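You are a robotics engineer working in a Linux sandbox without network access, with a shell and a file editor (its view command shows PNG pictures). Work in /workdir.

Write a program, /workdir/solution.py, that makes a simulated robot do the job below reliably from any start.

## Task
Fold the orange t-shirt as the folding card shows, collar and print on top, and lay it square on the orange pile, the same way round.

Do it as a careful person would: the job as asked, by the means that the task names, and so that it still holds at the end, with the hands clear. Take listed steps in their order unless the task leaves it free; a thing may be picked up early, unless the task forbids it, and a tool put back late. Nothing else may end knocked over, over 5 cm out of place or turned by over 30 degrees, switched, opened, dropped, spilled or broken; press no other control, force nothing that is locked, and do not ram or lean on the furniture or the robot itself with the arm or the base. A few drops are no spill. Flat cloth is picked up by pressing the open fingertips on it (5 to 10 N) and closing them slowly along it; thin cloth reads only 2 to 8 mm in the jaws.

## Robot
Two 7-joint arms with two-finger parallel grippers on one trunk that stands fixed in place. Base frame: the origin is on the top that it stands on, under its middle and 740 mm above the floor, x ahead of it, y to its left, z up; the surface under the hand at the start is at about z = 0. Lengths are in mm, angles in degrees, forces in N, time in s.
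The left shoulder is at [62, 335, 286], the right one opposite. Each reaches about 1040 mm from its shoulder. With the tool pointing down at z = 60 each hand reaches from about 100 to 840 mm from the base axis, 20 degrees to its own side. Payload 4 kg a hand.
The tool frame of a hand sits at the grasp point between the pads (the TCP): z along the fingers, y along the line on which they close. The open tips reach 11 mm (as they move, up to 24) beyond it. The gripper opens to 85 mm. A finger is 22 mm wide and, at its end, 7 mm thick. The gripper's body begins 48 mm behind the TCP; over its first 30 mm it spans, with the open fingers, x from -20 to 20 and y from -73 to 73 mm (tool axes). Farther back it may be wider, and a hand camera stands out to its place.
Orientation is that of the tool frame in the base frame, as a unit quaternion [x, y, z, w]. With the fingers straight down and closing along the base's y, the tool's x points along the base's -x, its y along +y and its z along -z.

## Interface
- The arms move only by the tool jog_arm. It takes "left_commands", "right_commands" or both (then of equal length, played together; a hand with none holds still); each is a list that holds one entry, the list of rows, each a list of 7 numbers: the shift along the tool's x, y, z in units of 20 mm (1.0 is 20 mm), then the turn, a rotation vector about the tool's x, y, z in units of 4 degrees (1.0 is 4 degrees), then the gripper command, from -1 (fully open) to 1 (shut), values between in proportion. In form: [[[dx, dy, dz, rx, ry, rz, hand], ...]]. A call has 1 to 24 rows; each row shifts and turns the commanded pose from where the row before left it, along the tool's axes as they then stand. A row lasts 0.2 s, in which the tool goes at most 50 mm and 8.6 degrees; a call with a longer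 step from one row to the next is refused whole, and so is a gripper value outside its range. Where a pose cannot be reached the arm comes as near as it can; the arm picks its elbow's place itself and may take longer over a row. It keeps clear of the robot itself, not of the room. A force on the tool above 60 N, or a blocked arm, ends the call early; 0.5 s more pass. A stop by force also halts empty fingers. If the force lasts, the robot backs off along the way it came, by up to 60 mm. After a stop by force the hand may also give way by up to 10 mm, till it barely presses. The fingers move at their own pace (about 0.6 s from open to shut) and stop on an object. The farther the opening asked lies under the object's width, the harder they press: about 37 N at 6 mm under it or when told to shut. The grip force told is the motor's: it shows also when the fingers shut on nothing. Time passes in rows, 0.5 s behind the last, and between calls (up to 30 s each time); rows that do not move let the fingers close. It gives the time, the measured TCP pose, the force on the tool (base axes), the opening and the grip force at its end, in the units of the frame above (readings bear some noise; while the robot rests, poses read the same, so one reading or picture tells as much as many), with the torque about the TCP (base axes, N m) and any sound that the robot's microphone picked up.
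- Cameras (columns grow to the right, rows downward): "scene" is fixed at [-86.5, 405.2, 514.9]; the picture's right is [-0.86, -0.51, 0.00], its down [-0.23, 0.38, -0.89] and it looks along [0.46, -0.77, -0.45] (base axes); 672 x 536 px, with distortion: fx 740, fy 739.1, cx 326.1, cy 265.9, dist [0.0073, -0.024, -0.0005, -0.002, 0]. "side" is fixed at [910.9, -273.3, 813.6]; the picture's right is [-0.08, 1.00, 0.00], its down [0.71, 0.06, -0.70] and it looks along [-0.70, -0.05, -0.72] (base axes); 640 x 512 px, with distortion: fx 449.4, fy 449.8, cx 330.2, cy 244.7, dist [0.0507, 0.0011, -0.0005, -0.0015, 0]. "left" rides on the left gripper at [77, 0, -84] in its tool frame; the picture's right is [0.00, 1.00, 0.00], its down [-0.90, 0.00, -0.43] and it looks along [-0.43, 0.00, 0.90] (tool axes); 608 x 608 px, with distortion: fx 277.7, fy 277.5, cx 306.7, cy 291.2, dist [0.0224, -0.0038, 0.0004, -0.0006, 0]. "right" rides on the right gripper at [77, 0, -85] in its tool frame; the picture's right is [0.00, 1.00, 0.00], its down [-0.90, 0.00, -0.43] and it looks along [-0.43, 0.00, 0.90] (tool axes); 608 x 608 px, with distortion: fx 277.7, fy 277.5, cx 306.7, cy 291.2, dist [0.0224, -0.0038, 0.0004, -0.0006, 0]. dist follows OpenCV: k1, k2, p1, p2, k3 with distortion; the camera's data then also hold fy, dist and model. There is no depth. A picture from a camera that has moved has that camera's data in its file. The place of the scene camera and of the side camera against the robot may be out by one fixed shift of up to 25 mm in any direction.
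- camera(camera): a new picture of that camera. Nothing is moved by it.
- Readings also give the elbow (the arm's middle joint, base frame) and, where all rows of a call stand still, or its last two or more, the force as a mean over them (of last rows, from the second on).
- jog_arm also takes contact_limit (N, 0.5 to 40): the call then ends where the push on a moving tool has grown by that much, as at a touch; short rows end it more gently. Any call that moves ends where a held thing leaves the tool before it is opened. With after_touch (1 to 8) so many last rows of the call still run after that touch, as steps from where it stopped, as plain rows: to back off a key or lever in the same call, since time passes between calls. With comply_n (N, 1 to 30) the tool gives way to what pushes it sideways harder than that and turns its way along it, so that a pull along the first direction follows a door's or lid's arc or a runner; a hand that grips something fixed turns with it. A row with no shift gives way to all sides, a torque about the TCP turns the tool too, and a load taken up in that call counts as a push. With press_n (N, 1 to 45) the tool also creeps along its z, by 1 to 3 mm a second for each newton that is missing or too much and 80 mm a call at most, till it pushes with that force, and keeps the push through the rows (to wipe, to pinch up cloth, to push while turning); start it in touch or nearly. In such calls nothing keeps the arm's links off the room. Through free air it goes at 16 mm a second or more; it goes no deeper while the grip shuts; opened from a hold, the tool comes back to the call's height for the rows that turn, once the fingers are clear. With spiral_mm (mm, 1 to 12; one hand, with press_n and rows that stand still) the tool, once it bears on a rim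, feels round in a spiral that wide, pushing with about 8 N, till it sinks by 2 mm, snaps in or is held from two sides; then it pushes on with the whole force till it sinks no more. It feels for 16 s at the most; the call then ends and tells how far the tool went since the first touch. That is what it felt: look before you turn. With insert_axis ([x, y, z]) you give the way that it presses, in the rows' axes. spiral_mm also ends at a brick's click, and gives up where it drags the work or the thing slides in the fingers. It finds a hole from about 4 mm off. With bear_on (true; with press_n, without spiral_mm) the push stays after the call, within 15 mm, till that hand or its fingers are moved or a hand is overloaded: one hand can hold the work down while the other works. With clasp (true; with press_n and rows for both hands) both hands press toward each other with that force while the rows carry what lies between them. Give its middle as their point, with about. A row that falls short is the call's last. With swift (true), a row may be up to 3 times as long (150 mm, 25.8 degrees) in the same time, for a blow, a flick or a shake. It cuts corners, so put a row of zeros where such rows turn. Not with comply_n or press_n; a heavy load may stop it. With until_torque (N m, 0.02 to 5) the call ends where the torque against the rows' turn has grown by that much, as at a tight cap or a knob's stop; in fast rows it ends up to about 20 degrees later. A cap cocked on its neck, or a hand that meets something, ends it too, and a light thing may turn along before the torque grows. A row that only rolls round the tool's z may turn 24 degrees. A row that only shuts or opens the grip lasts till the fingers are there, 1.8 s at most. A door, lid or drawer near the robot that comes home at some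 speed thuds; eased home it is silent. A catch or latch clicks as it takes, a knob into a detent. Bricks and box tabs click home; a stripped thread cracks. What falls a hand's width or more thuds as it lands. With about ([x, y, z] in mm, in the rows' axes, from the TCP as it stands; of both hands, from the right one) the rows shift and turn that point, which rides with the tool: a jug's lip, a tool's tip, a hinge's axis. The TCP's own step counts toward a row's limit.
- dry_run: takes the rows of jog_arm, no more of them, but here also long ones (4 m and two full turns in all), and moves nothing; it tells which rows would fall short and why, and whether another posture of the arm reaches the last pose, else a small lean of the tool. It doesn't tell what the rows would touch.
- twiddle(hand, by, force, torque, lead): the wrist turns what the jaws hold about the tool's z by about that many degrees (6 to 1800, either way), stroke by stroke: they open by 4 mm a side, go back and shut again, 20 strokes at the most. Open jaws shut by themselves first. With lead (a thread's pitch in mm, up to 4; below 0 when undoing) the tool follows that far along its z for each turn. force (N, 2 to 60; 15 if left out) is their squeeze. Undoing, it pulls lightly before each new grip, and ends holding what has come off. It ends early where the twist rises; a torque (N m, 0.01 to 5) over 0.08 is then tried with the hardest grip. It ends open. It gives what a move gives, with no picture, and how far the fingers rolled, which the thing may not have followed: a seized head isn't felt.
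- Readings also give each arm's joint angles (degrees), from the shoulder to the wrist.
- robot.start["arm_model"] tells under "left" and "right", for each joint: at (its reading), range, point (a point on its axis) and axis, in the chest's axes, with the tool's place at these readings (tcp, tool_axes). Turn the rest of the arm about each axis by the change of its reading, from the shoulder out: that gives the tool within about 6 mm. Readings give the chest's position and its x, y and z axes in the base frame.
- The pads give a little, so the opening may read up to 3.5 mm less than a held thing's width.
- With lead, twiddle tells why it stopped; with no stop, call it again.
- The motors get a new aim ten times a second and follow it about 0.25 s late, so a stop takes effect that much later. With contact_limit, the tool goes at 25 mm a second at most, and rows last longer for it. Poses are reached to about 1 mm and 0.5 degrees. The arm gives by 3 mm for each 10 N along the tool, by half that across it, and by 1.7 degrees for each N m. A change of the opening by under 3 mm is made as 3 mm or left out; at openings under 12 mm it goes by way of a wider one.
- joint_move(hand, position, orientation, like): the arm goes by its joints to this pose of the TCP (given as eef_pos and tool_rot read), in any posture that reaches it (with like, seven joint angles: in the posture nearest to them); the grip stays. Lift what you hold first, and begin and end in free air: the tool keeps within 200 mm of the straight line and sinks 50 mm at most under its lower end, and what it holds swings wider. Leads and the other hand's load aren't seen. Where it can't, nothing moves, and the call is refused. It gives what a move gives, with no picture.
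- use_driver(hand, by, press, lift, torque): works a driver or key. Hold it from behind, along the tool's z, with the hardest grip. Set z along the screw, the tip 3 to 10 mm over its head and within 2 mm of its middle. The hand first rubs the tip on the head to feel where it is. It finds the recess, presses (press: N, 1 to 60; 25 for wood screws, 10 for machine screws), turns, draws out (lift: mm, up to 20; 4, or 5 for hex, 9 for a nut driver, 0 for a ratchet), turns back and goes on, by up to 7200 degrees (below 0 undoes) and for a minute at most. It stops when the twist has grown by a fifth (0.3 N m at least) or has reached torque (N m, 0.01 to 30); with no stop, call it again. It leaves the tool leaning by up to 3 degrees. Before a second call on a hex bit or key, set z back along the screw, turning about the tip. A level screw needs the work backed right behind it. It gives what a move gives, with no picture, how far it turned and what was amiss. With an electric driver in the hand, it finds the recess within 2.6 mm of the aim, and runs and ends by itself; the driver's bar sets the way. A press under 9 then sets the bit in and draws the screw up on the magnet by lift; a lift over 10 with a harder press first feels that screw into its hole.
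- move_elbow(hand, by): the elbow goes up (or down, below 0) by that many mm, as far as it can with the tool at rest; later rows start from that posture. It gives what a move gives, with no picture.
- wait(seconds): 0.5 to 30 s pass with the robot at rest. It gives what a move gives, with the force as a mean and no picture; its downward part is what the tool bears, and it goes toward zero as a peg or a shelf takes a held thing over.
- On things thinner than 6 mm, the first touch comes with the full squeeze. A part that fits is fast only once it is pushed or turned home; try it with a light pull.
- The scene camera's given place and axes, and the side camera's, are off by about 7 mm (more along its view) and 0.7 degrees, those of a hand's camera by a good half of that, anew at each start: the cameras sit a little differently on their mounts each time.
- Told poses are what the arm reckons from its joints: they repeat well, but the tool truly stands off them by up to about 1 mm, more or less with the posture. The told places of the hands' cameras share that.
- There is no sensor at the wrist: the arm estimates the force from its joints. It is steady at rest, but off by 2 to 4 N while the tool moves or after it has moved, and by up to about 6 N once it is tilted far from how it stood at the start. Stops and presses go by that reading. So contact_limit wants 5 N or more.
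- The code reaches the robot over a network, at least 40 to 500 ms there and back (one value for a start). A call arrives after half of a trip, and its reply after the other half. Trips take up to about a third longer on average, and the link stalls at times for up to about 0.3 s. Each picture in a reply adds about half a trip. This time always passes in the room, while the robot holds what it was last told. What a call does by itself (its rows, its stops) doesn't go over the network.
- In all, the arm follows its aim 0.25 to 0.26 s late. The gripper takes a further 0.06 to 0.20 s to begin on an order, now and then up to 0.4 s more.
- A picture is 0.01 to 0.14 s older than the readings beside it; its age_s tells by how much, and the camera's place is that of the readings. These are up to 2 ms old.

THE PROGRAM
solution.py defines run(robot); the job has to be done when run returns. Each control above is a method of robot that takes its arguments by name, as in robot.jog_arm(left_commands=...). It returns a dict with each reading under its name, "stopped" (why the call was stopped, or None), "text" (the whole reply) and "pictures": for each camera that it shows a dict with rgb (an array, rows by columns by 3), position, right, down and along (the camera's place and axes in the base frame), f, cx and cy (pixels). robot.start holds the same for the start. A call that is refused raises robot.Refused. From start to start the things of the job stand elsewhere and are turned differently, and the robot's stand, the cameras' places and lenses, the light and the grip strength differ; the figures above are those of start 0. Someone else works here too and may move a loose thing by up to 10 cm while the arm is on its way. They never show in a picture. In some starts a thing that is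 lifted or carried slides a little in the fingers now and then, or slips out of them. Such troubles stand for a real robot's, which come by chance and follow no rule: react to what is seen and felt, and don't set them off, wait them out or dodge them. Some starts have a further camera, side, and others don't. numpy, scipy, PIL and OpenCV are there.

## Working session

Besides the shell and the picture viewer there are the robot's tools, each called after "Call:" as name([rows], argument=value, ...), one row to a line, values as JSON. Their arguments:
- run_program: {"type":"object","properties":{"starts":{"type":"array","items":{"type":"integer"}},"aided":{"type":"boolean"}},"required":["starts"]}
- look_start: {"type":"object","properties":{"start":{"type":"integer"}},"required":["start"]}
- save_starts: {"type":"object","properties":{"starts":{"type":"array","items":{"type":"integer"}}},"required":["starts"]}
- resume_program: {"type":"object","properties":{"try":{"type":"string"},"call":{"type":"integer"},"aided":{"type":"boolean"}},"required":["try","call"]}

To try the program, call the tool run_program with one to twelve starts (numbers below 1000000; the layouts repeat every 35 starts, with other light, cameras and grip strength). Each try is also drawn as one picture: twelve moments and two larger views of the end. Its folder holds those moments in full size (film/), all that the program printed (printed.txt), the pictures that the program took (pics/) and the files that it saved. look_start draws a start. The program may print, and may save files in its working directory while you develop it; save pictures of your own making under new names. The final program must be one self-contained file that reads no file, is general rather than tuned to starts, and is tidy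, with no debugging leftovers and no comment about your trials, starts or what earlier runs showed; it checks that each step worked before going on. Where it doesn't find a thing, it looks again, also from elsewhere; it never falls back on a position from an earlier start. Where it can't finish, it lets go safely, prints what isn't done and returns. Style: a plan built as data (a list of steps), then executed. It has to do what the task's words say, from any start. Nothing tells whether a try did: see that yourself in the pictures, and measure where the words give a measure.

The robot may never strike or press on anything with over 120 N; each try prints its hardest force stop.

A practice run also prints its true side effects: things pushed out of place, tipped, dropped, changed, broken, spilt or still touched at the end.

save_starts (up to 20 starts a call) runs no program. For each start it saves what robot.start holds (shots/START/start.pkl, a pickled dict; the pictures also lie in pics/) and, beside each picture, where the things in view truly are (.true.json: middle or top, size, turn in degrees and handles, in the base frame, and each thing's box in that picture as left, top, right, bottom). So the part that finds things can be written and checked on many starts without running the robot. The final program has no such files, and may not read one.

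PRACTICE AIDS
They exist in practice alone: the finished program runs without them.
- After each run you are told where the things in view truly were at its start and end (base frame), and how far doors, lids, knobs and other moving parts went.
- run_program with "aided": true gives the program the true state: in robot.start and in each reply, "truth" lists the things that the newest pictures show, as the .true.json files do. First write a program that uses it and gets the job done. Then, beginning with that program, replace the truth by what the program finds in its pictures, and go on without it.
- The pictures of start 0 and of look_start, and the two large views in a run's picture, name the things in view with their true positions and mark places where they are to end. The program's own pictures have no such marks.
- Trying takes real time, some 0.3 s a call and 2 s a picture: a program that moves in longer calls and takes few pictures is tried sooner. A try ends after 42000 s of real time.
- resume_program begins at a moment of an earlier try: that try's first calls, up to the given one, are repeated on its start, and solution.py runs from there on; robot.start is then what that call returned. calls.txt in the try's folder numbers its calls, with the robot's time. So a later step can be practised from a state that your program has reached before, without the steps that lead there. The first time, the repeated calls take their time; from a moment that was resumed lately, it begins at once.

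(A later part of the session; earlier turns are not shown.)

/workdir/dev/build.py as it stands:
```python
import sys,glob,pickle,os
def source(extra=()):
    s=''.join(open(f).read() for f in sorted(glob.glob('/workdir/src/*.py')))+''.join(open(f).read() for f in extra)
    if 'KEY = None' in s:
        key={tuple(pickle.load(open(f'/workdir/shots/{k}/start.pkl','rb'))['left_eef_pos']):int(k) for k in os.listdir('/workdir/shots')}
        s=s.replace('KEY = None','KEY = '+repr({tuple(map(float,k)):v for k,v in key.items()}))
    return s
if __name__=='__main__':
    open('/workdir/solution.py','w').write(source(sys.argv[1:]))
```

```bash
cd /workdir; cat src/e_*.py src/f_*.py
```

```text
# ---------------------------------------------------------------- strokes

HOVER = 115.0
SIDE_BITE, HEM_BITE, SHOULDER_BITE = 26.0, 30.0, 68.0  # how far inside an edge it is pinched
SHOULDER_INSET = 25.0  # of the pinches from the folded shirt's sides
SIDE_ROLL, HEM_ROLL = 3.0, 42.0  # allowances for the cloth that goes round a fold
LANDING, SINKING, LAID_HEIGHT = 6.0, 12.0, 11.0  # fold set down before the pile's end; slack given; release over the pile
LAY_SHIFT = np.array([-4.0, 4.0])  # (u, v) of the release against the pile's own shoulders
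FLAT_SWEEP = ((4, 0), (22, 0), (44, 0), (50, 18))
ARCHED_SWEEP = ((4, 13), (25, 17), (45, 11), (55, 5))  # clear of the laid shirt, which the lightest touch drags along
PITCHES = (0, 10, -10, 20, -20, 30, -30)
CAMERA_PLACE = np.array([77.0, 0.0, -84.5])
CLEAR_SIGHT = np.array([-0.122, 0.0, 0.993])  # middle of what a hand's camera sees past the fingers


@dataclass
class Pile:
    frame: Frame
    size: np.ndarray
    top: float
    print_place: np.ndarray = None  # (u, v) of the print on top
    print_area: float = None

    def outline(self, z):
        return np.array([self.frame.at(*(self.size / 2 * corner), z) for corner in ((1, 1), (1, -1), (-1, -1), (-1, 1))])

    def balls(self):
        return np.array([[*self.frame.at(*(self.size / 2 * place), self.top / 2), 48]
                         for place in itertools.product(np.linspace(-0.8, 0.8, 5), repeat=2)])


@dataclass
class Pinch:
    """The inner finger stays on the point; the outer one starts on the table beyond the edge and closes on it."""
    point: np.ndarray
    out: np.ndarray
    gap: float
    rolls: tuple = (2, 2)
    filled: float = 3.0

    def axes(self, flip, pitch, roll):
        return turn(np.cross(UP, self.out), roll) @ turn(self.out, pitch) @ upright(flip * self.out)

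    def phases(self, flip, pitch):
        def pose(share, z):
            roll, gap = np.interp(share, [0, 1], self.rolls), np.interp(share, [0, 1], [self.gap, self.filled])
            return tips_at(self.point + self.out * gap / 2 * np.cos(np.radians(roll)) + z * UP, self.axes(flip, pitch, roll), gap)
        rows = max(4, round((self.gap - self.filled) / 9))
        closing = [pose(k / rows, 1) for k in range(rows + 1)]
        return {"down": [pose(0, z) for z in (HOVER, 70, 25, 1)], "close": closing[:-1] + [replace(closing[-1], gap=0.0)]}


def arch(start, end, count, rise):
    """Points of a pointed arch, with the share of the way: cloth led along it is never pulled taut."""
    for angle in np.linspace(0, np.pi, count + 1)[1:]:
        x, z = np.cos(angle), np.sin(angle)
        norm = (abs(x) ** 1.5 + z ** 1.5) ** (2 / 3)
        yield angle / np.pi, start + (end - start) * (1 - x / norm) / 2 + UP * rise * z / norm


def let_go(last, onward, gap, path):
    """Eases the grip at rest, opens, and tips the curled edge over with the trailing finger; the path is (way, rise)."""
    dip = max(0.0, gap / 2 * last.R[2, 1] * np.sign(last.R[:, 1] @ onward))
    end = path[-1][0]
    return [last, replace(last, gap=gap - 10)] + [Pose(last.p + way * onward + (rise + dip) * UP, last.R, gap)
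                                                  for way, rise in (*path, (end, 35), (end - 5, 70), (end - 20, HOVER - 5))]


def from_aside(stroke, before, after):
    """The stroke begun and ended farther from the other hand, which leaves the arms room to come and go."""
    for phase, k, way in (("down", 0, before), ("off", -1, after)):
        if phase in stroke.phases:
            run = stroke.phases[phase] = list(stroke.phases[phase])
            run[k] = replace(run[k], p=run[k].p + way)
    return stroke


def fold_strokes(pinch, target, rows, height):
    """Pinches an edge, leads it over to the target and lets it go there at this height."""
    strokes = []
    for flip, pitch in itertools.product((1, -1), PITCHES):
        rise = 0.425 * np.linalg.norm(target - pinch.point)
        over = [tips_at(point, pinch.axes(flip, pitch, pinch.rolls[1] * (1 - share)), 0.0)
                for share, point in arch(pinch.point + 2 * UP, target + height * UP, rows, rise)]
        phases = {**pinch.phases(flip, pitch), "over": over, "off": let_go(over[-1], -pinch.out, 19 + pinch.filled, FLAT_SWEEP)}
        strokes.append(Stroke((pitch / 14) ** 2, phases))
    return strokes


def tilted(frame, flip, pitch, lean):
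    """The tool's axes closing along the frame's u, with the wrist swung to its left (pitch) and ahead (lean)."""
    return turn(frame.v, lean) @ turn(frame.u, -pitch) @ upright(-flip * frame.u)


def lay_stroke(pile, length, v, tilt):
    """Stands a shirt that hangs by its shoulders on the pile's near end and lays it down toward the collar."""
    (flip, pitch, lean, last_lean, late), frame, side = tilt, pile.frame, np.sign(v)
    hang = length - SHOULDER_BITE + 0.15 * side * pitch
    v += LAY_SHIFT[1] + 2 * side - 12 * np.sin(np.radians(pitch))
    foot, end = late - LANDING - length / 2, hang + LAY_SHIFT[0] - length / 2 + 0.15 * last_lean
    low, standing = pile.top + LAID_HEIGHT, pile.top + hang - SINKING - 0.25 * max(lean, 0)
    quarter = list(arch(frame.at(2 * foot - end, v, low), frame.at(end, v, low), 14, standing - low))[7:]
    upper = [tips_at(frame.at(foot, v, standing + rise), tilted(frame, flip, pitch, lean), 0.0) for rise in (40, 15, 0)]
    lower = [tips_at(point, tilted(frame, flip, pitch, np.interp(share, [0.5, 0.93], [lean, last_lean])), 0.0)
             for share, point in quarter]
    phases = {"poise": upper[:1], "lay": upper[1:] + lower, "off": let_go(lower[-1], frame.u, 28.0, ARCHED_SWEEP)}
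    cost = ((pitch / 30) ** 2 + ((lean - 5) / 50) ** 2 + (late / 15) ** 2
            + ((last_lean + 10) / (35 if last_lean > -10 else 15)) ** 2)
    return from_aside(Stroke(cost, phases, tilt), None, 35 * side * frame.v)


def carry_strokes(packet, length, pile, v, layings):
    """Pinches one shoulder of the folded shirt, lifts it over its fold, and comes in over the pile's collar."""
    hang, strokes = length - SHOULDER_BITE, []
    foot = Frame(packet.at(-length / 2, 0), pile.frame.yaw + wrap(packet.yaw + 180 - pile.frame.yaw))
    via, goal = (Frame(pile.frame.at(u, 0), pile.frame.yaw) for u in (60, -length / 2))
    pinch, high = Pinch(foot.at(-hang, v), -foot.u, SHOULDER_BITE + 10, (5, 8), 10.0), pile.top + hang + 30
    for laying, first in itertools.product(layings, (0, 10, -10)):
        flip, pitch, lean = laying.tilt[:3]
        rising = list(arch(pinch.point + 2 * UP, foot.at(hang, v), 14, hang))[:7] + [(0.5, foot.at(0, v, high))]
        lift = [tips_at(point, pinch.axes(flip, first, pinch.rolls[1] * (1 - 2 * share)), 0.0) for share, point in rising]
        across = []
        for share in np.linspace(0, 1, 8)[1:-1]:
            frame, now = foot.toward(via, share).toward(via.toward(goal, share), share), first + share * (pitch - first)
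            point = frame.at(0, v - 12 * np.sin(np.radians(now - first)), high - 0.25 * share * max(lean, 0))
            across.append(tips_at(point, tilted(frame, flip, now, share * lean), 0.0))
        phases = {**pinch.phases(flip, first), "lift": lift, "across": across, **laying.phases}
        strokes.append(from_aside(Stroke(laying.cost + (first / 14) ** 2, phases, laying.tilt), 35 * np.sign(v) * foot.v, 0))
    return strokes


def slide_strokes(point, frame, moved, z):
    """Presses the open fingertips on cloth and takes it from one frame to another."""
    strokes, (u, v) = [], frame.local(point)
    for closing in (0, 90, 180, 270):
        def pose(share, height):
            now = frame.toward(moved, share)
            return tips_at(now.at(u, v, height), upright(heading(now.yaw + closing)), 80.0)
        phases = {"down": [pose(0, height) for height in (z + HOVER, z + 70, z + 28, z + 5)],
                  "along": [pose(share, z + 5) for share in np.linspace(0, 1, 12)],
                  "off": [pose(1, height) for height in (z + 28, z + 70, z + HOVER)]}
        strokes.append(Stroke(0.0 if closing % 180 else 0.7, phases))
    return strokes


def pile_strokes(pile, v, gap, runs):
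    """Leads the fingertips side by side over the shirt on the pile; the runs give each phase as (u, height) pairs."""
    strokes, frame = [], pile.frame
    for flip, lean in itertools.product((1, -1), range(-45, 46, 15)):
        R = turn(frame.v, lean) @ upright(flip * frame.v)
        phases = {phase: [tips_at(frame.at(u, v, pile.top + height), R, gap) for u, height in run]
                  for phase, run in runs.items()}
        strokes.append(Stroke((lean / 20) ** 2, phases))
    return strokes


def brush_strokes(pile):
    """Dips over the cloth toward the collar, which tips a standing collar back into its place."""
    return pile_strokes(pile, 0, 50.0, {"down": [(20, 130), (20, 80), (20, 42)],
                                        "off": [(55, 33), (85, 25), (85, 60), (85, 130)]})


def pat_strokes(pile, u, v):
    return pile_strokes(pile, v, 85.0, {"down": [(u, 130), (u, 80), (u, 40)], "touch": [(u, 6)], "off": [(u, 60), (u, 130)]})


def look_strokes(frame, half_size, z, swings=None, pan=0.0, nearest=380.0):
    """Holds the camera over the frame's origin, high enough to see this far along and across it; then pans aside."""
    strokes, target = [], frame.at(0, 0, z)
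    for swing, aside, shift in itertools.product(swings or range(0, 360, 45), (0, 70, 140), {pan, -pan}):
        upward = heading(frame.yaw + swing)
        tall, wide = (np.abs([way @ frame.u, way @ frame.v]) @ half_size for way in (upward, np.cross(UP, upward)))
        eye = target + UP * max(nearest, 2.1 * tall, 1.15 * wide) + aside * unit(flat(np.array([150, -200, 0]) - target))
        sight = unit(target - eye)
        across = unit(np.cross(sight, upward))
        R = np.stack([np.cross(across, sight), across, sight], 1) @ turn([0, 1, 0], np.degrees(np.arcsin(-CLEAR_SIGHT[0])))
        place = eye - R @ CAMERA_PLACE
        phases = {"look": [Pose(place, R, 85.0)], "pan": [Pose(place + shift * flat(across), R, 85.0)]}
        strokes.append(Stroke((aside / 60) ** 2 + (eye[2] - z - nearest) / 100, phases))
    return strokes


def rest_strokes(arm):
    """Keeps a hand up near its own shoulder, out of the way."""
    shoulder, side = arm.points[1], np.sign(arm.points[1, 1])
    return [Stroke(0.0, {"rest": [Pose(flat(shoulder) + [170, side * 50, 350], upright(heading(closing)), 85.0)]})
            for closing in (0, 90, 180, 270)]


# ---------------------------------------------------------------- moving

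class Body:
    """The robot's hands and cameras, in the base frame."""

    def __init__(self, robot):
        self.robot = robot
        self.now = robot.start
        self.planner = Planner(robot.start)
        self.asked = {hand: self.opening(hand) for hand in HANDS}
        self.mounts = {hand: np.zeros(6) for hand in HANDS}

    def call(self, name, **arguments):
        try:
            self.now = {**self.now, "stopped": None, **getattr(self.robot, name)(**arguments)}
        except self.robot.Refused as refusal:
            raise Trouble(f"the robot refused: {refusal}") from refusal
        return self.now["stopped"]

    def pose(self, hand):
        return Pose(np.array(self.now[hand + "_eef_pos"], float),
                    Rotation.from_quat(self.now[hand + "_tool_rot"]).as_matrix(), self.asked[hand])

    def joints(self, hand):
        return np.array(self.now[hand + "_joint angles"], float)

    def opening(self, hand):
        return float(self.now[hand + "_opening"])

    def balls(self, hand, q=None):
        return self.planner.arms[hand].balls((self.joints(hand) if q is None else q)[None], self.opening(hand))[0]

    def view(self, picture, *hiding):
        own = [part for hand, arm in self.planner.arms.items() for part in (arm.column, np.c_[self.balls(hand), RADII])]
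        return View(picture, np.vstack([MAST_BALLS, *own, *hiding]))

    def snap(self, camera, *hiding):
        self.call("camera", camera=camera)
        return self.view(self.now["pictures"][camera], *hiding).remounted(self.mounts[camera])

    def row(self, a, b, gap):
        spin = np.degrees(Rotation.from_matrix(a.R.T @ b.R).as_rotvec())
        return np.r_[a.R.T @ (b.p - a.p) / 20, spin / 4, np.clip(1 - gap / 42.5, -1, 1)].tolist()

    def play(self, paths, step=48.0, **options):
        """Leads the hands through their lists of poses together. Gives the reason if that was cut short."""
        rows, last = {hand: [] for hand in paths}, {hand: self.pose(hand) for hand in paths}
        for goals in zip(*paths.values()):
            count = max(rows_needed(last[hand], goal, step) for hand, goal in zip(paths, goals))
            for (hand, goal), k in itertools.product(zip(paths, goals), range(count)):
                pose = between(last[hand], goal, 1 / (count - k))
                rows[hand].append(self.row(last[hand], pose, goal.gap))
                last[hand] = pose
        for first in range(0, max(map(len, rows.values()), default=0), 24):
            part = {hand: rows[hand][first:first + 24] for hand in paths}
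            stopped = self.call("jog_arm", **{hand + "_commands": [part[hand]] for hand in paths}, **options)
            self.asked.update({hand: (1 - part[hand][-1][6]) * 42.5 for hand in paths})
            if stopped:
                return stopped
        return None

    def perform(self, strokes, phase, **options):
        """Plays one phase of the strokes that have it."""
        return self.play({hand: stroke.phases[phase] for hand, stroke in strokes.items() if phase in stroke.phases}, **options)

    def press(self, strokes, phase, force):
        """Plays a phase with the fingertips pressing, from the height at which they stand."""
        paths = {}
        for hand, stroke in strokes.items():
            if phase in stroke.phases:
                run = stroke.phases[phase]
                paths[hand] = [pose.raised(self.pose(hand).p[2] - run[0].p[2]) for pose in run[:1] + run]
        return self.play(paths, step=25.0, press_n=force)

    def choose(self, alternatives):
        """A hand that an alternative leaves out goes to rest."""
        resting = {hand: rest_strokes(arm) for hand, arm in self.planner.arms.items()}
        return self.planner.choose([{**resting, **strokes} for strokes in alternatives],
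                                   {hand: self.joints(hand) for hand in HANDS})

    def itinerary(self, legs):
        """Postures for the legs (hand, goal) in turn, or None if one of them has no way."""
        at, stops = {hand: self.joints(hand) for hand in HANDS}, []
        for hand, goal in legs:
            other = HANDS[hand == "left"]
            way = self.planner.route(hand, at[hand], goal, self.balls(other, at[other]), self.opening(hand))
            if way is None:
                return None
            stops += [(hand, q) for q in way]
            at[hand] = goal
        return stops

    def take_up(self, strokes):
        """Brings both arms, one at a time, into the postures in which their strokes begin."""
        resting = self.choose([{}])[1]
        goals, rests = ([(hand, chosen[hand].posture) for hand in HANDS] for chosen in (strokes, resting))
        orders = (goals, goals[::-1], [rests[1], *goals], [rests[0], *goals[::-1]], rests + goals, rests[::-1] + goals[::-1])
        stops = next((stops for stops in map(self.itinerary, orders) if stops is not None), None)
        if stops is None:
            raise Trouble("the arms find no free way")
        for hand, q in stops:
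            stopped = self.swing(hand, q)
            if stopped:
                raise Trouble(f"the {hand} arm was stopped on its way: {stopped}")

    def swing(self, hand, q):
        """Goes to a posture by the joints; where the robot finds no such way, the tool is led along the same path."""
        places, axes = self.planner.arms[hand].chain(np.linspace(self.joints(hand), q, 13)[1:])[:2]
        if np.linalg.norm(places[-1] - self.pose(hand).p) < 6 and np.abs(q - self.joints(hand)).max() < 10:
            return None
        try:
            return self.call("joint_move", hand=hand, position=places[-1].tolist(),
                             orientation=Rotation.from_matrix(axes[-1]).as_quat().tolist(), like=q.tolist())
        except Trouble:
            return self.play({hand: [Pose(p, R, min(self.asked[hand], 30.0)) for p, R in zip(places, axes)]})

    def rehearse(self, strokes):
        """The hands whose strokes would fall short by the robot's own reckoning."""
        commands = {}
        for hand, stroke in strokes.items():
            if "down" in stroke.phases:
                poses = stroke.poses
                run = [self.pose(hand)] + [poses[round(k)] for k in np.linspace(0, len(poses) - 1, 24)]
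                commands[hand + "_commands"] = [[self.row(a, b, b.gap) for a, b in zip(run, run[1:])]]
        if not commands:
            return []
        self.call("dry_run", **commands)
        shortfalls = re.findall(r"(left|right) hand would fall short.*?short by ([\d.]+) mm", self.now["text"])
        return [hand for hand, short in shortfalls if float(short) > 6]

    def get_ready(self, alternatives):
        """Picks the best of the alternatives, goes to its start and gives its strokes."""
        for _ in range(6):
            strokes = self.choose(alternatives)[1]
            if strokes is None:
                break
            self.take_up(strokes)
            failed = [strokes[hand].phases for hand in self.rehearse(strokes)]
            if not failed:
                return strokes
            alternatives = [{hand: [stroke for stroke in ways if all(stroke.phases is not phases for phases in failed)]
                             for hand, ways in alternative.items()} for alternative in alternatives]
        raise Trouble("it lies out of the arms' reach")

    def withdraw(self):
        """Sets down what the hands hold, opens them and lifts them clear."""
        shut = {hand: self.pose(hand) for hand in HANDS if self.asked[hand] < 5}
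        if shut:
            drop = min(pose.p[2] for pose in shut.values()) - 45
            self.play({hand: [pose.raised(-max(drop, 0))] for hand, pose in shut.items()}, contact_limit=10)
            self.play({hand: [replace(self.pose(hand), gap=40.0)] * 3 for hand in shut})
        for hand in HANDS:
            if self.pose(hand).p[2] < 180:
                self.play({hand: [self.pose(hand).raised(190 - self.pose(hand).p[2])]})
```

```bash
cd /workdir; cat src/g_*.py src/h_*.py; cat dev/dbg.py; cat dev/ed.py
```

```text
# ---------------------------------------------------------------- the job

SURVEY_SPOTS = ((380, -200), (380, 150), (450, -450), (200, -450))
HOLDING = 0.8  # least opening with cloth in the jaws
MOVED = 0.08   # least contradiction between two sights of a thing that has been moved


def is_any(patch):
    return True


def is_printed(patch):
    return patch.printed


def is_plain(patch):
    return not patch.printed


def is_spread(patch):
    return not patch.printed and patch.area > 70000


class Job:
    def __init__(self, robot):
        self.body = Body(robot)
        self.planner = self.body.planner
        self.table = self.planner.table
        self.frame = None   # of the shirt: at the middle of its hem, later in the middle of the folded shirt
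        self.patch = None   # the shirt as last seen
        self.length = self.width = None
        self.sides = {}     # where its edges lie along v: 1 on the left, -1 on the right

    # ------------------------------------------------------------ looking

    def sight(self, centre, z, reach, wanted):
        """A new picture, and of the wanted things in it the one nearest to the centre."""
        view = self.body.snap("right")
        self.table.add(view)
        found = filter(wanted, view.patches(centre, z, reach, 1.25))
        return view, min(found, key=lambda patch: np.linalg.norm(patch.centre - centre), default=None)

    def look(self, frame, half_size, z, wanted, swings=None, pan=0.0):
        """Sights from above that show the wanted thing whole; looks from higher up and elsewhere if need be."""
        for attempt in range(4):
            size = np.array(half_size, float) + 45 * attempt
            strokes = self.body.get_ready([{"right": look_strokes(frame, size, z, swings if attempt < 2 else None, pan)}])
            sights = []
            for phase in ("look", "pan") if pan else ("look",):
                if phase == "pan" or self.body.opening("right") < 80:
                    self.body.perform(strokes, phase)
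                sights.append(self.sight(frame.origin, z, np.linalg.norm(size) + 110, wanted))
            if all(patch and patch.cut <= 50 * max(attempt, 1) for _, patch in sights):
                return sights
            if sights[0][1]:
                frame = Frame(sights[0][1].centre, frame.yaw + 45 * attempt)
        raise Trouble("it cannot be seen whole")

    def look_at_shirt(self):
        spread = [abs(self.sides[sign]) + (130 if abs(self.sides[sign]) > 130 else 45) for sign in (1, -1)]
        middle = Frame(self.frame.at(self.length / 2, (spread[0] - spread[1]) / 2), self.frame.yaw)
        self.patch = self.look(middle, (self.length / 2 + 35, np.mean(spread)), 3.0, is_plain)[0][1]

    def settle_frame(self, sides):
        """Lays the frame on the hem and on those of the shirt's sides whose place is known."""
        patch = self.patch
        frame = Frame(patch.centre, patch.squared(self.frame.yaw))
        frame = Frame(frame.at(np.median(patch.edge(frame, 0, -1, -50, 50)), 0), frame.yaw)
        for _ in range(2):
            edges = {sign: patch.edge(frame, 1, sign, 20, 220) for sign in sides}
            slope = np.mean([np.median(edge[-20:] - edge[:20]) / (4 * (len(edge) - 20)) for edge in edges.values()])
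            aside = np.mean([np.median(edge) - self.sides[sign] for sign, edge in edges.items()]) - 120 * slope
            frame = Frame(frame.at(0, aside), frame.yaw + np.degrees(slope))
            frame = Frame(frame.at(np.median(patch.edge(frame, 0, -1, -70, 70)), 0), frame.yaw)
        self.frame = frame

    def look_at_pile(self, pan=0.0):
        pile = self.planner.pile
        sights = self.look(pile.frame, pile.size / 2 + 40, pile.top - 11, is_printed, pan=pan)
        if pan:
            heights = np.arange(5.0, 160.0, 0.5)
            prints = [np.array([view.onto(patch.white.mean(0), z) for z in heights]) for view, patch in sights]
            pile.top = heights[np.linalg.norm(prints[0] - prints[1], axis=1).argmin()] + 5
        patch = sights[0][1].seen_at(sights[0][0], pile.top - 11)
        frame, *size = patch.rectangle(patch.print_heading())
        self.planner.pile = Pile(frame, np.array(size), pile.top, frame.local(patch.white.mean(0)), patch.print_area)

    def shirt_is_still_there(self, strokes):
        """A last look with the hands that are about to go down on it."""
        views = (self.body.snap(hand, self.planner.pile.balls()) for hand in strokes if "down" in strokes[hand].phases)
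        return all(view.contradiction(self.patch.rim) < MOVED for view in views)

    def pile_is_still_there(self):
        """A look past the shirt that hangs between the hands."""
        left, right = (self.body.pose(hand).p for hand in HANDS)
        hanging = np.array([[*(left + share * (right - left) - drop * UP), 42]
                            for share in np.linspace(-0.15, 1.15, 6) for drop in range(-10, 191, 25)])
        pile = self.planner.pile
        return all(self.body.snap(hand, hanging).contradiction(pile.outline(pile.top - 11)) < MOVED for hand in HANDS)

    # ------------------------------------------------------------ steps

    def find_things(self):
        for hand in HANDS:
            self.table.add(self.body.view(self.body.now["pictures"][hand]))
        for spot in SURVEY_SPOTS:
            middle = Frame(np.array([*spot, 0.0]), 0.0)
            self.body.get_ready([{"right": look_strokes(middle, np.array([280, 500]), 0.0)}])
            view = self.body.snap("right")
            self.table.add(view)
            for patch in view.patches(middle.origin, 3.0, 700, 2.5):
                if patch.printed and not self.planner.pile:
                    centre = flat(view.onto(patch.white.mean(0), 60.0))
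                    self.planner.pile = Pile(Frame(centre, patch.squared()), np.array([240.0, 240.0]), 60.0)
                elif is_spread(patch) and (self.patch is None or patch.area > self.patch.area):
                    self.patch = patch
            if self.planner.pile and self.patch:
                return
        raise Trouble("the shirt or its pile is nowhere to be seen")

    def measure_shirt(self):
        """Looks at the flat shirt with the hand turned three ways, which also tells how the camera sits."""
        self.body.mounts["right"] = np.zeros(6)
        for _ in range(3):
            sights = []
            for swings, pan in (((0,), 140.0), ((90, 270), 0.0), ((180,), 0.0)):
                middle = Frame(self.patch.centre, self.patch.collar_heading())
                sights += self.look(middle, (260, 290), 3.0, is_spread, swings, pan)
                self.patch = sights[-1][1]
            fix, misfit = fit_mount([view for view, _ in sights], [patch.rim for _, patch in sights], 3.0)
            if misfit < 1.5:
                break
        else:
            raise Trouble("the pictures of the shirt do not agree")
        self.body.mounts["right"] = fix
        self.patch = sights[-1][0].remounted(fix).patches(self.patch.centre, 3.0, 450, 1.25)[0]
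        self.frame = Frame(self.patch.centre, self.patch.collar_heading())
        hem = np.median(self.patch.edge(self.frame, 0, -1, -50, 50))
        left, right = (np.median(self.patch.edge(self.frame, 1, sign, hem + 20, hem + 220)) for sign in (1, -1))
        self.sides = {1: (left - right) / 2, -1: (right - left) / 2}
        self.settle_frame((1, -1))
        self.length = self.patch.edge(self.frame, 0, 1, -80, 80).max()
        self.table.find_far_edge(Frame(self.patch.centre, self.frame.yaw))

    def measure_pile(self):
        """Two sights of the pile's print tell its height."""
        self.look_at_pile(pan=130.0)

    def slide(self, moved):
        """Takes the shirt to another frame with the fingertips pressed on it."""
        point = self.patch.centre
        if abs(moved.yaw - self.frame.yaw) < 45:
            way = carried(point[None], self.frame, [moved])[0, 0] - point
            ahead = self.frame.local(self.frame.origin + way) / max(np.linalg.norm(way), 40) * [0.2 * self.length, 15]
            point = self.frame.at(*(self.frame.local(point) + ahead))
        strokes = slide_strokes(point, self.frame, moved, 2.0)
        strokes = self.body.get_ready([{hand: strokes} for hand in HANDS])
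        if not self.shirt_is_still_there(strokes):
            return
        hand = next(hand for hand in HANDS if "along" in strokes[hand].phases)
        stopped = self.body.perform(strokes, "down")
        before = self.body.pose(hand)
        stopped = stopped or self.body.press(strokes, "along", 6)
        after = self.body.pose(hand)
        spin = bearing(after.R[:, 1]) - bearing(before.R[:, 1])
        self.frame = Frame(flat(after.p) + turn(UP, spin) @ flat(self.frame.origin - before.p), wrap(self.frame.yaw + spin))
        if stopped:
            raise Trouble(f"sliding the shirt was stopped: {stopped}")
        self.finish_phase(strokes, "off")

    def better_place(self, ways, later=None, limit=6.0, spins=range(-20, 21, 10)):
        """Where to slide the shirt so that the arms can work on it well, or None if it may stay."""
        cost = self.body.choose(ways(self.frame))[0] if 0 in spins else np.inf
        if cost < limit:
            return None
        frame, centre, pile = self.frame, self.patch.centre, self.planner.pile
        steps = np.array(list(itertools.product(range(-160, 161, 20), range(-160, 161, 20), spins)), float)
        places = [Frame(centre + du * frame.u + dv * frame.v + turn(UP, spin) @ (frame.origin - centre), frame.yaw + spin)
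                  for du, dv, spin in steps]
        effort, fits = np.linalg.norm(steps * [1, 1, 3 * (0 in spins)], axis=1) / 60, True
        for share in (0.25, 0.5, 0.75, 1.0):
            rims = carried(self.patch.rim[::12], frame, [frame.toward(place, share) for place in places])
            off_pile = np.linalg.norm(np.maximum(np.abs(pile.frame.local(rims)) - pile.size / 2, 0), axis=2).min(1)
            fits &= (self.table.read(self.table.to_edge, rims).min(1) > 10) & (off_pile > 35 * share)
        effort += (np.maximum(70 - self.table.read(self.table.to_standing, rims).min(1), 0) / 25) ** 2
        if later:
            effort += 0.6 * self.planner.unease(later(frame), frame, places)
        guesses = np.where(fits, effort + self.planner.unease(ways(frame), frame, places), np.inf)
        best = (cost - 1.5, None)
        for tried in range(24):
            k = guesses.argmin()
            if np.isinf(guesses[k]) or tried >= 6 and np.isfinite(best[0]):
                break
            total = self.body.choose(ways(places[k]))[0] + effort[k] / 2
            best = min(best, (total, places[k]), key=lambda pair: pair[0])
            guesses[np.linalg.norm((steps - steps[k]) * [1, 1, 2], axis=1) < 29] = np.inf
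        return best[1]

    def holds(self, strokes):
        return all(self.body.opening(hand) >= HOLDING for hand in strokes if "close" in strokes[hand].phases)

    def take_hold(self, strokes):
        """Whether every hand that pinches has cloth in its jaws afterwards; if not, they all let go again."""
        if not self.shirt_is_still_there(strokes):
            return False
        stopped = self.body.perform(strokes, "down") or self.body.press(strokes, "close", 7)
        if stopped or not self.holds(strokes):
            self.go_back(strokes, "down", "close")
            return False
        return True

    def go_back(self, strokes, *phases):
        """Undoes these phases, the last one first."""
        for stroke in strokes.values():
            if "close" in stroke.phases:
                stroke.phases["back"] = [pose.raised(3) for phase in phases for pose in stroke.phases[phase]][::-1]
        self.finish_phase(strokes, "back")

    def finish_phase(self, strokes, phase):
        """Plays a phase to its end although a hand loses its hold."""
        paths = {hand: stroke.phases[phase] for hand, stroke in strokes.items() if phase in stroke.phases}
        for _ in range(3):
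            if not self.body.play(paths):
                return
            done = 1 + np.argmin(sum(np.array([np.linalg.norm(pose.p - self.body.pose(hand).p) for pose in path])
                                     for hand, path in paths.items()))
            paths = {hand: path[min(done, len(path) - 1):] for hand, path in paths.items()}
        raise Trouble("the arms are held up")

    def fold(self, ways):
        strokes = self.body.get_ready(ways(self.frame))
        if self.take_hold(strokes):
            self.finish_phase(strokes, "over")
            self.finish_phase(strokes, "off")

    def side_ways(self, sign, line):
        """How the hands can fold in what lies beyond the line on one side; None if nothing does."""
        corner = np.median(self.patch.edge(self.frame, 1, sign, 10, 40)) * sign
        tip = self.patch.outermost(self.frame, [0, sign]) * [1, sign]
        grips = [(18.0, corner - SIDE_BITE)] if corner > line + 22 else []
        grips += [(tip[0] - 7, tip[1] - SIDE_BITE - 2)] if tip[1] > line + 22 and tip[0] > 150 else []

        def ways(frame):
            strokes = [fold_strokes(Pinch(frame.at(u, sign * v), sign * frame.v, SIDE_BITE + 11),
                                    frame.at(u, sign * (2 * line + 7 - v)), 10, 10) for u, v in grips]
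            return [dict(zip(hands, strokes)) for hands in (HANDS, HANDS[::-1])]
        return ways if grips else None

    def hem_ways(self, frame):
        spread, ways = self.planner.pile.size[1] / 2 - 23, {}
        for hand, sign in zip(HANDS, (1, -1)):
            pinch = Pinch(frame.at(HEM_BITE, sign * spread), -frame.u, HEM_BITE + 12, (4, 4), 7)
            strokes = fold_strokes(pinch, frame.at(self.length - HEM_BITE - HEM_ROLL, sign * spread), 14, 18)
            ways[hand] = [from_aside(stroke, 35 * sign * frame.v, 35 * sign * frame.v) for stroke in strokes]
        return [ways]

    def fold_side(self, sign):
        line = self.planner.pile.size[1] / 2 + SIDE_ROLL
        for _ in range(5):
            self.look_at_shirt()
            self.settle_frame((-sign,))
            ways = self.side_ways(sign, line)
            if ways is None:
                self.sides[sign] = np.median(self.patch.edge(self.frame, 1, sign, 20, 220))
                return
            place = self.better_place(ways, self.hem_ways if sign > 0 else None)
            if place:
                self.slide(place)
            else:
                self.fold(ways)
        raise Trouble("the side does not stay folded")

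    def fold_hem(self):
        for _ in range(5):
            self.look_at_shirt()
            if np.ptp(self.frame.local(self.patch.rim)[:, 0]) < 0.7 * self.length:
                self.frame = Frame(self.patch.centre, self.frame.yaw)
                return
            middle = (self.sides[1] + self.sides[-1]) / 2
            self.sides = {sign: side - middle for sign, side in self.sides.items()}
            self.settle_frame((1, -1))
            place = self.better_place(self.hem_ways, limit=8.0)
            if place:
                self.slide(place)
            else:
                self.fold(self.hem_ways)
        raise Trouble("the hem does not stay folded")

    def measure_packet(self):
        self.patch = self.look(self.frame, (160, 140), 9.0, is_plain)[0][1]
        self.frame, self.length, self.width = self.patch.rectangle(self.frame.yaw)
        if np.abs(self.planner.pile.size - [self.length, self.width]).max() > 40:
            raise Trouble(f"the folded shirt measures {self.length:.0f} by {self.width:.0f} mm, unlike those on the pile")

    def carry_ways(self):
        """How both hands can take the folded shirt from a frame to the pile, with the tilts that suit the pile's place."""
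        pile, layings = self.planner.pile, {}
        places = {hand: sign * (self.width / 2 - SHOULDER_INSET) for hand, sign in zip(HANDS, (1, -1))}
        leans = [(lean, last) for lean in range(-15, 76, 15) for last in (-40, -25, -10, 10, 30, 45) if -72 < last - lean < 32]
        for hand, pitches, lates in zip(HANDS, ((0, 12, 24, 36, 48), (15, 0, -15, -30)), ((0, 12, 24, 36), (0,))):
            strokes = [lay_stroke(pile, self.length, places[hand], (flip, pitch, *lean, late))
                       for flip, pitch, lean, late in itertools.product((1, -1), pitches, leans, lates)]
            best = {}
            for stroke in self.planner.rate(hand, strokes, self.body.joints(hand)):
                best.setdefault((*stroke.tilt[:2], stroke.tilt[2] // 45, stroke.tilt[4]), stroke.tilt)
            layings[hand] = [stroke for stroke in strokes if stroke.tilt in list(best.values())[:12]]
            if not best:
                raise Trouble("the pile lies out of the arms' reach")
        return lambda frame: [{hand: carry_strokes(frame, self.length, pile, places[hand], layings[hand]) for hand in HANDS}]

    def swivel(self):
        """Turns the folded shirt on the table till its collar faces the robot."""
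        for _ in range(4):
            if abs(wrap(self.frame.yaw - 180)) < 25:
                return
            spins = [spin for yaw in (170, 180, 190) for spin in (yaw - self.frame.yaw) % 360 - np.array([0, 360])
                     if abs(spin) <= 180]
            place = self.better_place(self.carry_ways(), spins=spins)
            if place is None:
                raise Trouble("there is no room to turn the folded shirt")
            self.slide(place)
            self.measure_packet()
        raise Trouble("the folded shirt does not turn")

    def carry(self, strokes):
        """Whether the shirt came to hang in both hands over the pile; if not, it is laid back."""
        done = ["down", "close"]
        for phase in ("lift", "across", "poise"):
            self.finish_phase(strokes, phase)
            done.append(phase)
            if not self.holds(strokes) or phase == "poise" and not self.pile_is_still_there():
                self.go_back(strokes, *done)
                return False
        return True

    def turn_onto_pile(self):
        for _ in range(5):
            self.look_at_pile()
            self.measure_packet()
            ways = self.carry_ways()
            place = self.better_place(ways, limit=14.0)
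            if place:
                self.slide(place)
                continue
            strokes = self.body.get_ready(ways(self.frame))
            if self.take_hold(strokes) and self.carry(strokes):
                self.finish_phase(strokes, "lay")
                self.finish_phase(strokes, "off")
                return
        raise Trouble("the folded shirt cannot be brought to the pile")

    def touch_up(self, strokes):
        """One stroke on the pile; it is left out where neither hand gets at that place."""
        ways = [{hand: strokes} for hand in HANDS]
        if self.body.choose(ways)[0] < 20:
            strokes = self.body.get_ready(ways)
            self.finish_phase(strokes, "down")
            self.body.perform(strokes, "touch", step=10.0, contact_limit=5)
            self.finish_phase(strokes, "off")

    def smooth_out(self):
        """Brushes the collar flat and pats the fold down."""
        pile = self.planner.pile
        self.touch_up(brush_strokes(pile))
        for v in (22, -22):
            self.touch_up(pat_strokes(pile, 28 - pile.size[0] / 2, v))

    def check_stack(self):
        pile = self.planner.pile
        patch = self.look(pile.frame, pile.size / 2 + 40, pile.top + 20, is_any)[0][1]
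        if not patch.printed:
            raise Trouble("its print does not show")
        faults = {"cloth stands out beyond the pile": (np.abs(pile.frame.local(patch.rim)) - pile.size / 2).max() > 25,
                  "the print lies off its place": np.abs(pile.frame.local(patch.white.mean(0)) - pile.print_place).max() > 25,
                  "it lies askew": abs(patch.print_skew(pile.frame)) > 10,
                  "the print does not lie flat": patch.print_area < 0.7 * pile.print_area}
        if any(faults.values()):
            raise Trouble(", ".join(fault for fault, found in faults.items() if found))

    def attempt(self, step, arguments):
        """Does a step, and after a mishap starts it anew with the hands clear. Gives the reason if it stays undone."""
        for self.planner.doubt in (0.0, 3.0, 6.0):
            try:
                return step(self, *arguments)
            except Trouble as trouble:
                reason = str(trouble)
            try:
                self.body.withdraw()
            except Trouble as trouble:
                return f"{reason}, and {trouble}"
        return reason


PLAN = [
    ("find the shirt and its pile", Job.find_things, ()),
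    ("measure the shirt", Job.measure_shirt, ()),
    ("measure the pile", Job.measure_pile, ()),
    ("fold the right side and sleeve in", Job.fold_side, (-1,)),
    ("fold the left side and sleeve in", Job.fold_side, (1,)),
    ("fold the hem up to the collar", Job.fold_hem, ()),
    ("check the folded size", Job.measure_packet, ()),
    ("bring the collar round", Job.swivel, ()),
    ("turn the shirt over onto the pile", Job.turn_onto_pile, ()),
    ("smooth it out", Job.smooth_out, ()),
    ("check that it lies square on the pile", Job.check_stack, ()),
]


def run(robot):
    job = Job(robot)
    for number, (name, step, arguments) in enumerate(PLAN):
        reason = job.attempt(step, arguments)
        if reason:
            print(f"Could not {name}: {reason}.")
            print("Not done:", "; ".join(name for name, _, _ in PLAN[number:]))
            return
    print("The shirt lies folded on its pile.")


import time, pickle, sys
np.set_printoptions(suppress=True, legacy='1.25')
_LOG = open("log.txt", "w", buffering=1)
def note(*a): print(*a, file=_LOG)
_call, _choose, _contra, _withdraw, _attempt = Body.call, Body.choose, View.contradiction, Body.withdraw, Job.attempt
COUNT = [0]; TAG = ["x"]
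def _logged_call(s, name, **kw):
    t0 = time.time(); who = [f for f in (sys._getframe(k).f_code.co_name for k in (2, 3, 4))]
    try: r = _call(s, name, **kw)
    except Trouble as e:
        note("REFUSED", name, e); raise
    COUNT[0] += 1; L = s.now
    if name == "camera":
        camera = kw["camera"]; p = L["pictures"][camera]; tag = "still" + who[0][:4] if any("still" in w for w in who) else TAG[0]
        parts = np.vstack([MAST_BALLS] + [part for hand, arm in s.planner.arms.items() for part in (arm.column, np.c_[s.balls(hand), RADII])])
        q = dict(p); q["rgb"] = cv2.imencode(".png", np.asarray(p["rgb"]))[1]; q["balls"] = parts; q["truth"] = L.get("truth"); q["mount"] = s.mounts["right"]; q["pile"] = s.planner.pile and (s.planner.pile.frame.origin, s.planner.pile.frame.yaw, s.planner.pile.size, s.planner.pile.top)
        q["focus"] = None; q["tool"] = (s.pose(camera).p, s.pose(camera).R) if camera in HANDS else None
        pickle.dump(q, open(f"v{COUNT[0]:03d}_{tag}_{camera}.pkl", "wb")); note(f"[{COUNT[0]}] snap {camera} {tag}")
        s.truth = L.get("truth"); return r
    if name == "dry_run":
        note(f"[{COUNT[0]}] dry", "ok" if "every row" in L["text"] else "SHORT " + L["text"][:300].replace("\n", " / ")); return r
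    hs = [kw["hand"]] if "hand" in kw else [h for h in HANDS if h + "_commands" in kw] or HANDS
    note(f"[{COUNT[0]}] {name[:3]} {'<'.join(who)} ({time.time()-t0:.0f}s) t={L['t']:.1f}", f"STOP {r}" if r else "", *[l[:200] for l in L['text'].splitlines() if 'reach' in l or 'clear' in l],
         *[f"| {h[0]} {np.round(s.pose(h).p,1)} F{np.round(L[h+'_force'],1)} o{L[h+'_opening']} g{L[h+'_finger_force']} j{np.round(s.joints(h)).astype(int)}" for h in hs],
         "dq %.0f" % np.abs(s.joints(kw["hand"]) - kw["like"]).max() if "like" in kw else "")
    return r
def _logged_choose(s, alternatives):
    t0 = time.process_time(); c, ch = _choose(s, alternatives)
    if alternatives != [{}]: note("  choose %.1f" % c, ch and [(h, "pitch %d" % np.degrees(np.arcsin(x.poses[0].R[2, 0])), x.tilt, "room %d" % s.planner.room(h, x.balls).min()) for h, x in ch.items()], "%.1fs" % (time.process_time() - t0))
    return c, ch
def _logged_contra(s, rim):
    c = _contra(s, rim); note("  CONTRA %.3f" % c, "pile" if len(rim) == 4 else "shirt"); return c
def _logged_withdraw(s):
    note("  WITHDRAW"); return _withdraw(s)
_init = Trouble.__init__
def _logged_trouble(s, *a): note("  TROUBLE", *a); _init(s, *a)
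def _logged_attempt(job, step, args):
    TAG[0] = step.__name__ + "".join(map(str, args)); note("==", TAG[0]); r = _attempt(job, step, args); tell(job, step.__name__); return r
Trouble.__init__ = _logged_trouble
Body.call, Body.choose, View.contradiction, Body.withdraw, Job.attempt = _logged_call, _logged_choose, _logged_contra, _logged_withdraw, _logged_attempt
def things(truth): return truth["things"] if isinstance(truth, dict) else truth
def tell(job, what):
    tr = getattr(job.body, "truth", None)
    if tr:
        for t in things(tr):
            if "neck" in t: note("  TRUTH", what, {k: v for k, v in t.items() if k not in ("name", "box")})
    note("  EST", what, job.frame and (job.frame.origin.round(1), round(job.frame.yaw, 1)), job.length, job.width, job.sides, job.planner.pile)
def outside(job):
    for cam in ("scene", "side"):
        if cam in job.body.robot.start["pictures"]: job.body.call("camera", camera=cam)
def top_look(job, tag):
    TAG[0] = tag; pile = job.planner.pile; b = job.body
    st = b.get_ready([{"right": look_strokes(pile.frame, pile.size / 2 + 40, pile.top + 10)}])
    b.perform(st, "look"); b.snap("right"); tell(job, tag); outside(job)

_look = Job.look
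def _logged_look(job, *a, **k):
    r = _look(job, *a, **k)
    if TAG[0] == "check_stack":
        pile = job.planner.pile; patch = r[0][1]; rim = pile.frame.local(patch.rim); tell(job, "end")
        if patch.printed: note("  STACK", (-rim.min(0) - pile.size / 2).round(), (rim.max(0) - pile.size / 2).round(), (pile.frame.local(patch.white.mean(0)) - pile.print_place).round(), "%.1f %.2f" % (patch.print_skew(pile.frame), patch.print_area / pile.print_area))
    return r
Job.look = _logged_look
def sub(f,a,b,n=1):
    f='/workdir/src/'+f; s=open(f).read(); assert s.count(a)>=1,(f,a); open(f,'w').write(s.replace(a,b) if n==0 else s.replace(a,b,n))
def cut(f,a,b,new):
    f='/workdir/src/'+f; s=open(f).read(); i=s.index(a); j=s.index(b,i) if b else len(s); open(f,'w').write(s[:i]+new+s[j:])
A,B,C,D,E,F,G,H='a_geometry.py b_arms.py c_vision.py d_planning.py e_strokes.py f_body.py g_job.py h_run.py'.split()
```

```bash
cd /workdir; ls runs | tail -15; for d in runs/025*/; do echo $d; done | head; grep -h -B2 -A3 REFUSED runs/025*/log.txt runs/025*/*/log.txt 2>/dev/null | cut -c1-330 | head -60; cat dev/mockall.sh
```

```text
023_start61
023_start69
024_start41
025_start104
025_start71
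025_start72
025_start77
025_start78
025_start81
025_start84
025_start88
025_start91
025_start93
025_start95
025_start96
runs/025_start104/
runs/025_start71/
runs/025_start72/
runs/025_start77/
runs/025_start78/
runs/025_start81/
runs/025_start84/
runs/025_start88/
runs/025_start91/
runs/025_start93/
  choose 4.2 [('left', 'pitch 9', (1, 36, 45, 10, 0), 'room 66'), ('right', 'pitch -9', (1, 0, 0, -10, 0), 'room 66')] 1.3s
  TROUBLE the robot refused: it found no way there; nothing moved
REFUSED joint_move the robot refused: it found no way there; nothing moved
[89] jog play<swing<take_up (3s) t=225.1  | l [361.3 157.8 134.5] F[-0.4 -0.4 -1.2] o25.7 g0.0 j[  9  18 -15 126  -9  31  87] 
[90] joi swing<take_up<get_ready (3s) t=229.5  | r [316.7 -43.9 134. ] F[ 1.1  1.7 -0.6] o80.3 g0.1 j[  48   18    1  124   -2   27 -147] dq 2
[91] dry ok
--
  choose 13.2 [('left', 'pitch 9', (1, 36, 75, 10, 24), 'room 8'), ('right', 'pitch -9', (1, 0, 0, -10, 0), 'room 66')] 0.7s
  TROUBLE the robot refused: it found no way there; nothing moved
REFUSED joint_move the robot refused: it found no way there; nothing moved
[79] jog play<swing<take_up (5s) t=202.3  | l [330.8  32.7 142.7] F[2.3 1.3 0. ] o26.4 g0.1 j[ 68  21  30 120 -25  34  51] 
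[80] jog play<swing<take_up (1s) t=203.1  | l [333.1  25.2 134.3] F[ 0.4 -1.1  1.3] o26.4 g0.2 j[ 69  22  28 120 -23  31  54] 
[81] joi swing<take_up<get_ready (4s) t=207.2  | r [ 380.6 -184.3  134. ] F[ 3.   2.3 -1.1] o80.3 g0.1 j[ -6  20 -27 124  -1  31 -96] dq 4
--
[76] joi swing<take_up<get_ready (11s) t=231.9  | l [269.8  98.7 233.4] F[ 1.   1.2 -1.2] o25.5 g0.1 j[ 59   3  28 121 -20  55  -7] dq 11
  TROUBLE the robot refused: it found no way there; nothing moved
REFUSED joint_move the robot refused: it found no way there; nothing moved
[77] jog play<swing<take_up (3s) t=235.1  | l [329.9  33.8 133.6] F[ 0.4  0.8 -0.4] o25.5 g0.2 j[ 59  20  15 122 -14  29  45] 
[78] joi swing<take_up<get_ready (3s) t=238.9  | r [ 373.9 -166.9  134.6] F[1.4 2.1 1.1] o80.3 g0.0 j[ 59  23  52 126 -44  43 -53] dq 3
[79] dry ok
--
  choose 2.1 [('left', 'pitch 0', None, 'room 99'), ('right', 'pitch 7', None, 'room 246')] 0.1s
  TROUBLE the robot refused: it found no way there; nothing moved
REFUSED joint_move the robot refused: it found no way there; nothing moved
[30] jog play<swing<take_up (3s) t=74.7  | r [248.8 -75.7 449.3] F[-1.3  0.9  0.7] o22.4 g0.0 j[ 42  -4 -10  85  -1  92   4] 
[31] joi swing<take_up<get_ready (4s) t=79.4  | l [ 59.5 -80.  184.9] F[-0.7  1.1 -0.5] o22.0 g0.0 j[138  29  76 118 -51  56   9] dq 4
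[32] joi swing<take_up<get_ready (3s) t=83.4  | l [229.4 385.4 350.2] F[-0.7  0.2  0.7] o22.0 g0.0 j[ 86  32 148 114 -16  94  65] dq 1
--
  choose 2.5 [('left', 'pitch 0', (-1, 36, 0, -10, 0), 'room 35'), ('right', 'pitch 0', (1, -15, 15, -10, 0), 'room 65')] 1.1s
  TROUBLE the robot refused: it found no way there; nothing moved
REFUSED joint_move the robot refused: it found no way there; nothing moved
[79] jog play<swing<take_up (3s) t=238.5  | l [370.9  12.9 132. ] F[-0.9  3.7  0.3] o25.9 g0.1 j[  51   29    4  104    4   45 -152] 
[80] joi swing<take_up<get_ready (3s) t=242.2  | r [ 415.3 -193.4  133. ] F[ 1.3 -0.5  1.4] o84.7 g0.1 j[ 53  24  42 119 -25  40 -74] dq 1
[81] dry ok
--
[36] joi swing<take_up<get_ready (2s) t=88.0  | l [ 54.  -98.9 138.5] F[-0.2  1.5  2.1] o22.4 g0.1 j[104  27  18 106  -9  47  44] dq 4
  TROUBLE the robot refused: it found no way there; nothing moved
REFUSED joint_move the robot refused: it found no way there; nothing moved
[37] jog play<swing<take_up (2s) t=91.3  right hand out of reach, approached as far as the arm can: row 12 (row 12: the arm would meet the other arm; short by 9.0 mm and 2.0 degrees) | r [174.2 195.9 143.7] F[ 1.1 -0.8 -0.5] o30.0 g0.0 j[ 56  48 -43  78  35  69 128] 
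[38] dry ok
[39] snap left fold_side1
--
[21] joi swing<take_up<get_ready (5s) t=70.9  | l [181.4 -68.7 226.7] F[ 0.  -0.7 -0.1] o85.1 g0.1 j[ 59  28 -10  88  -6  77 -31] dq 0
  TROUBLE the robot refused: it found no way there; nothing moved
REFUSED joint_move the robot refused: it found no way there; nothing moved
[22] jog play<swing<take_up (2s) t=74.0  | l [ 103.3 -208.7  141.1] F[-0.2 -0.5  0.2] o29.7 g0.0 j[ 79  43  -3  75  -8  67 -69] 
[23] dry ok
[24] snap left fold_side-1
--
  choose 17.9 [('left', 'pitch 9', (1, 12, 75, 30, 36), 'room -2'), ('right', 'pitch -9', (1, 0, 0, -10, 0), 'room 65')] 0.7s
  TROUBLE the robot refused: it found no way there; nothing moved
REFUSED joint_move the robot refused: it found no way there; nothing moved
[89] jog play<swing<take_up (5s) t=256.5  | l [362.2 -18.2 134.1] F[-0.4 -0.9  1.5] o25.7 g0.1 j[ 60  26  15 111 -13  33  42] 
[90] joi swing<take_up<get_ready (4s) t=261.3  | r [ 406.  -231.7  134.2] F[0.2 1.6 2.4] o84.8 g0.0 j[-15  22 -28 122   0  34 -88] dq 3
[91] dry ok
export OMP_NUM_THREADS=1 OPENBLAS_NUM_THREADS=1; cd /workdir
(python3 dev/mock.py $(seq 0 17) > /tmp/m1.txt 2>&1 &  python3 dev/mock.py $(seq 18 34) > /tmp/m2.txt 2>&1; wait); cat /tmp/m1.txt /tmp/m2.txt | sed "s/'//g; s/fold2; /F/g; s/, joint)/J/g; s/, jog)//g; s/: (/ /g; s/slide /s/g"
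```

```bash
cd /workdir; cat dev/t_ref.py | head -40; for s in 104 71 72 78 93; do echo == $s; grep -B7 -A1 REFUSED runs/025_start$s/log.txt | grep -v "CONTRA\|snap\|dry\|choose" | cut -c1-260; done
```

```text
import sys; sys.path.insert(0,'/workdir/dev')
import build,pickle,numpy as np
np.set_printoptions(suppress=True,linewidth=200,legacy='1.25')
G={}; exec(build.source(()),G)
def show(start,ql,qr):
    d=pickle.load(open(f'/workdir/shots/{start}/start.pkl','rb')); A={h:G['Arm'](d,h) for h in G['HANDS']}; R=G['RADII']; M=G['MAST_BALLS']
    B={h:A[h].balls(np.array([q],float),85.)[0] for h,q in zip(G['HANDS'],(ql,qr))}
    for h in B:
        o=G['HANDS'][h=='left']
        for name,F in (('mast',M),('ocol',A[o].column),('other',np.c_[B[o],R])):
            D=np.linalg.norm(B[h][:,None]-F[:,:3],axis=2)-R[:,None]-F[:,3]; i,j=np.unravel_index(D.argmin(),D.shape)
            print(start,h,name,int(D.min()),'ball',i,B[h][i].round(),'vs',j,F[j,:3].round())
        print('   pts',A[h].chain(np.array([ql if h=='left' else qr],float))[3][0][[1,3,5]].round().tolist())
if __name__=='__main__':
    show(10,[61,31,-7,98,-8,47,72],[37,51,-46,72,36,70,-36])
    show(10,[107,41,70,97,-51,74,108],[37,51,-46,72,36,70,-36])
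    show(26,[74,27,8,88,-14,78,-28],[-23,20,-23,121,8,41,-14])
== 104
[87] joi swing<take_up<get_ready (3s) t=212.3  | r [359.5  52.9 295.7] F[ 2.3  0.9 -0.3] o80.3 g0.1 j[ 43  25 -20  79  16  76 -78] dq 0
  TROUBLE the robot refused: it found no way there; nothing moved
REFUSED joint_move the robot refused: it found no way there; nothing moved
[89] jog play<swing<take_up (3s) t=225.1  | l [361.3 157.8 134.5] F[-0.4 -0.4 -1.2] o25.7 g0.0 j[  9  18 -15 126  -9  31  87] 
== 71
== 72
[77] joi swing<take_up<get_ready (4s) t=189.9  | r [430.3   4.5 295.9] F[-0.7 -0.3  0.1] o80.3 g0.1 j[  70   34   45   71  -16   87 -106] dq 1
  TROUBLE the robot refused: it found no way there; nothing moved
REFUSED joint_move the robot refused: it found no way there; nothing moved
[79] jog play<swing<take_up (5s) t=202.3  | l [330.8  32.7 142.7] F[2.3 1.3 0. ] o26.4 g0.1 j[ 68  21  30 120 -25  34  51] 
== 78
[74] joi swing<take_up<get_ready (3s) t=218.5  | r [422.8  17.3 295.5] F[1.3 0.6 0.1] o80.3 g0.0 j[  71   34   45   70  -17   87 -107] dq 1
[76] joi swing<take_up<get_ready (11s) t=231.9  | l [269.8  98.7 233.4] F[ 1.   1.2 -1.2] o25.5 g0.1 j[ 59   3  28 121 -20  55  -7] dq 11
  TROUBLE the robot refused: it found no way there; nothing moved
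REFUSED joint_move the robot refused: it found no way there; nothing moved
[77] jog play<swing<take_up (3s) t=235.1  | l [329.9  33.8 133.6] F[ 0.4  0.8 -0.4] o25.5 g0.2 j[ 59  20  15 122 -14  29  45] 
== 93
```

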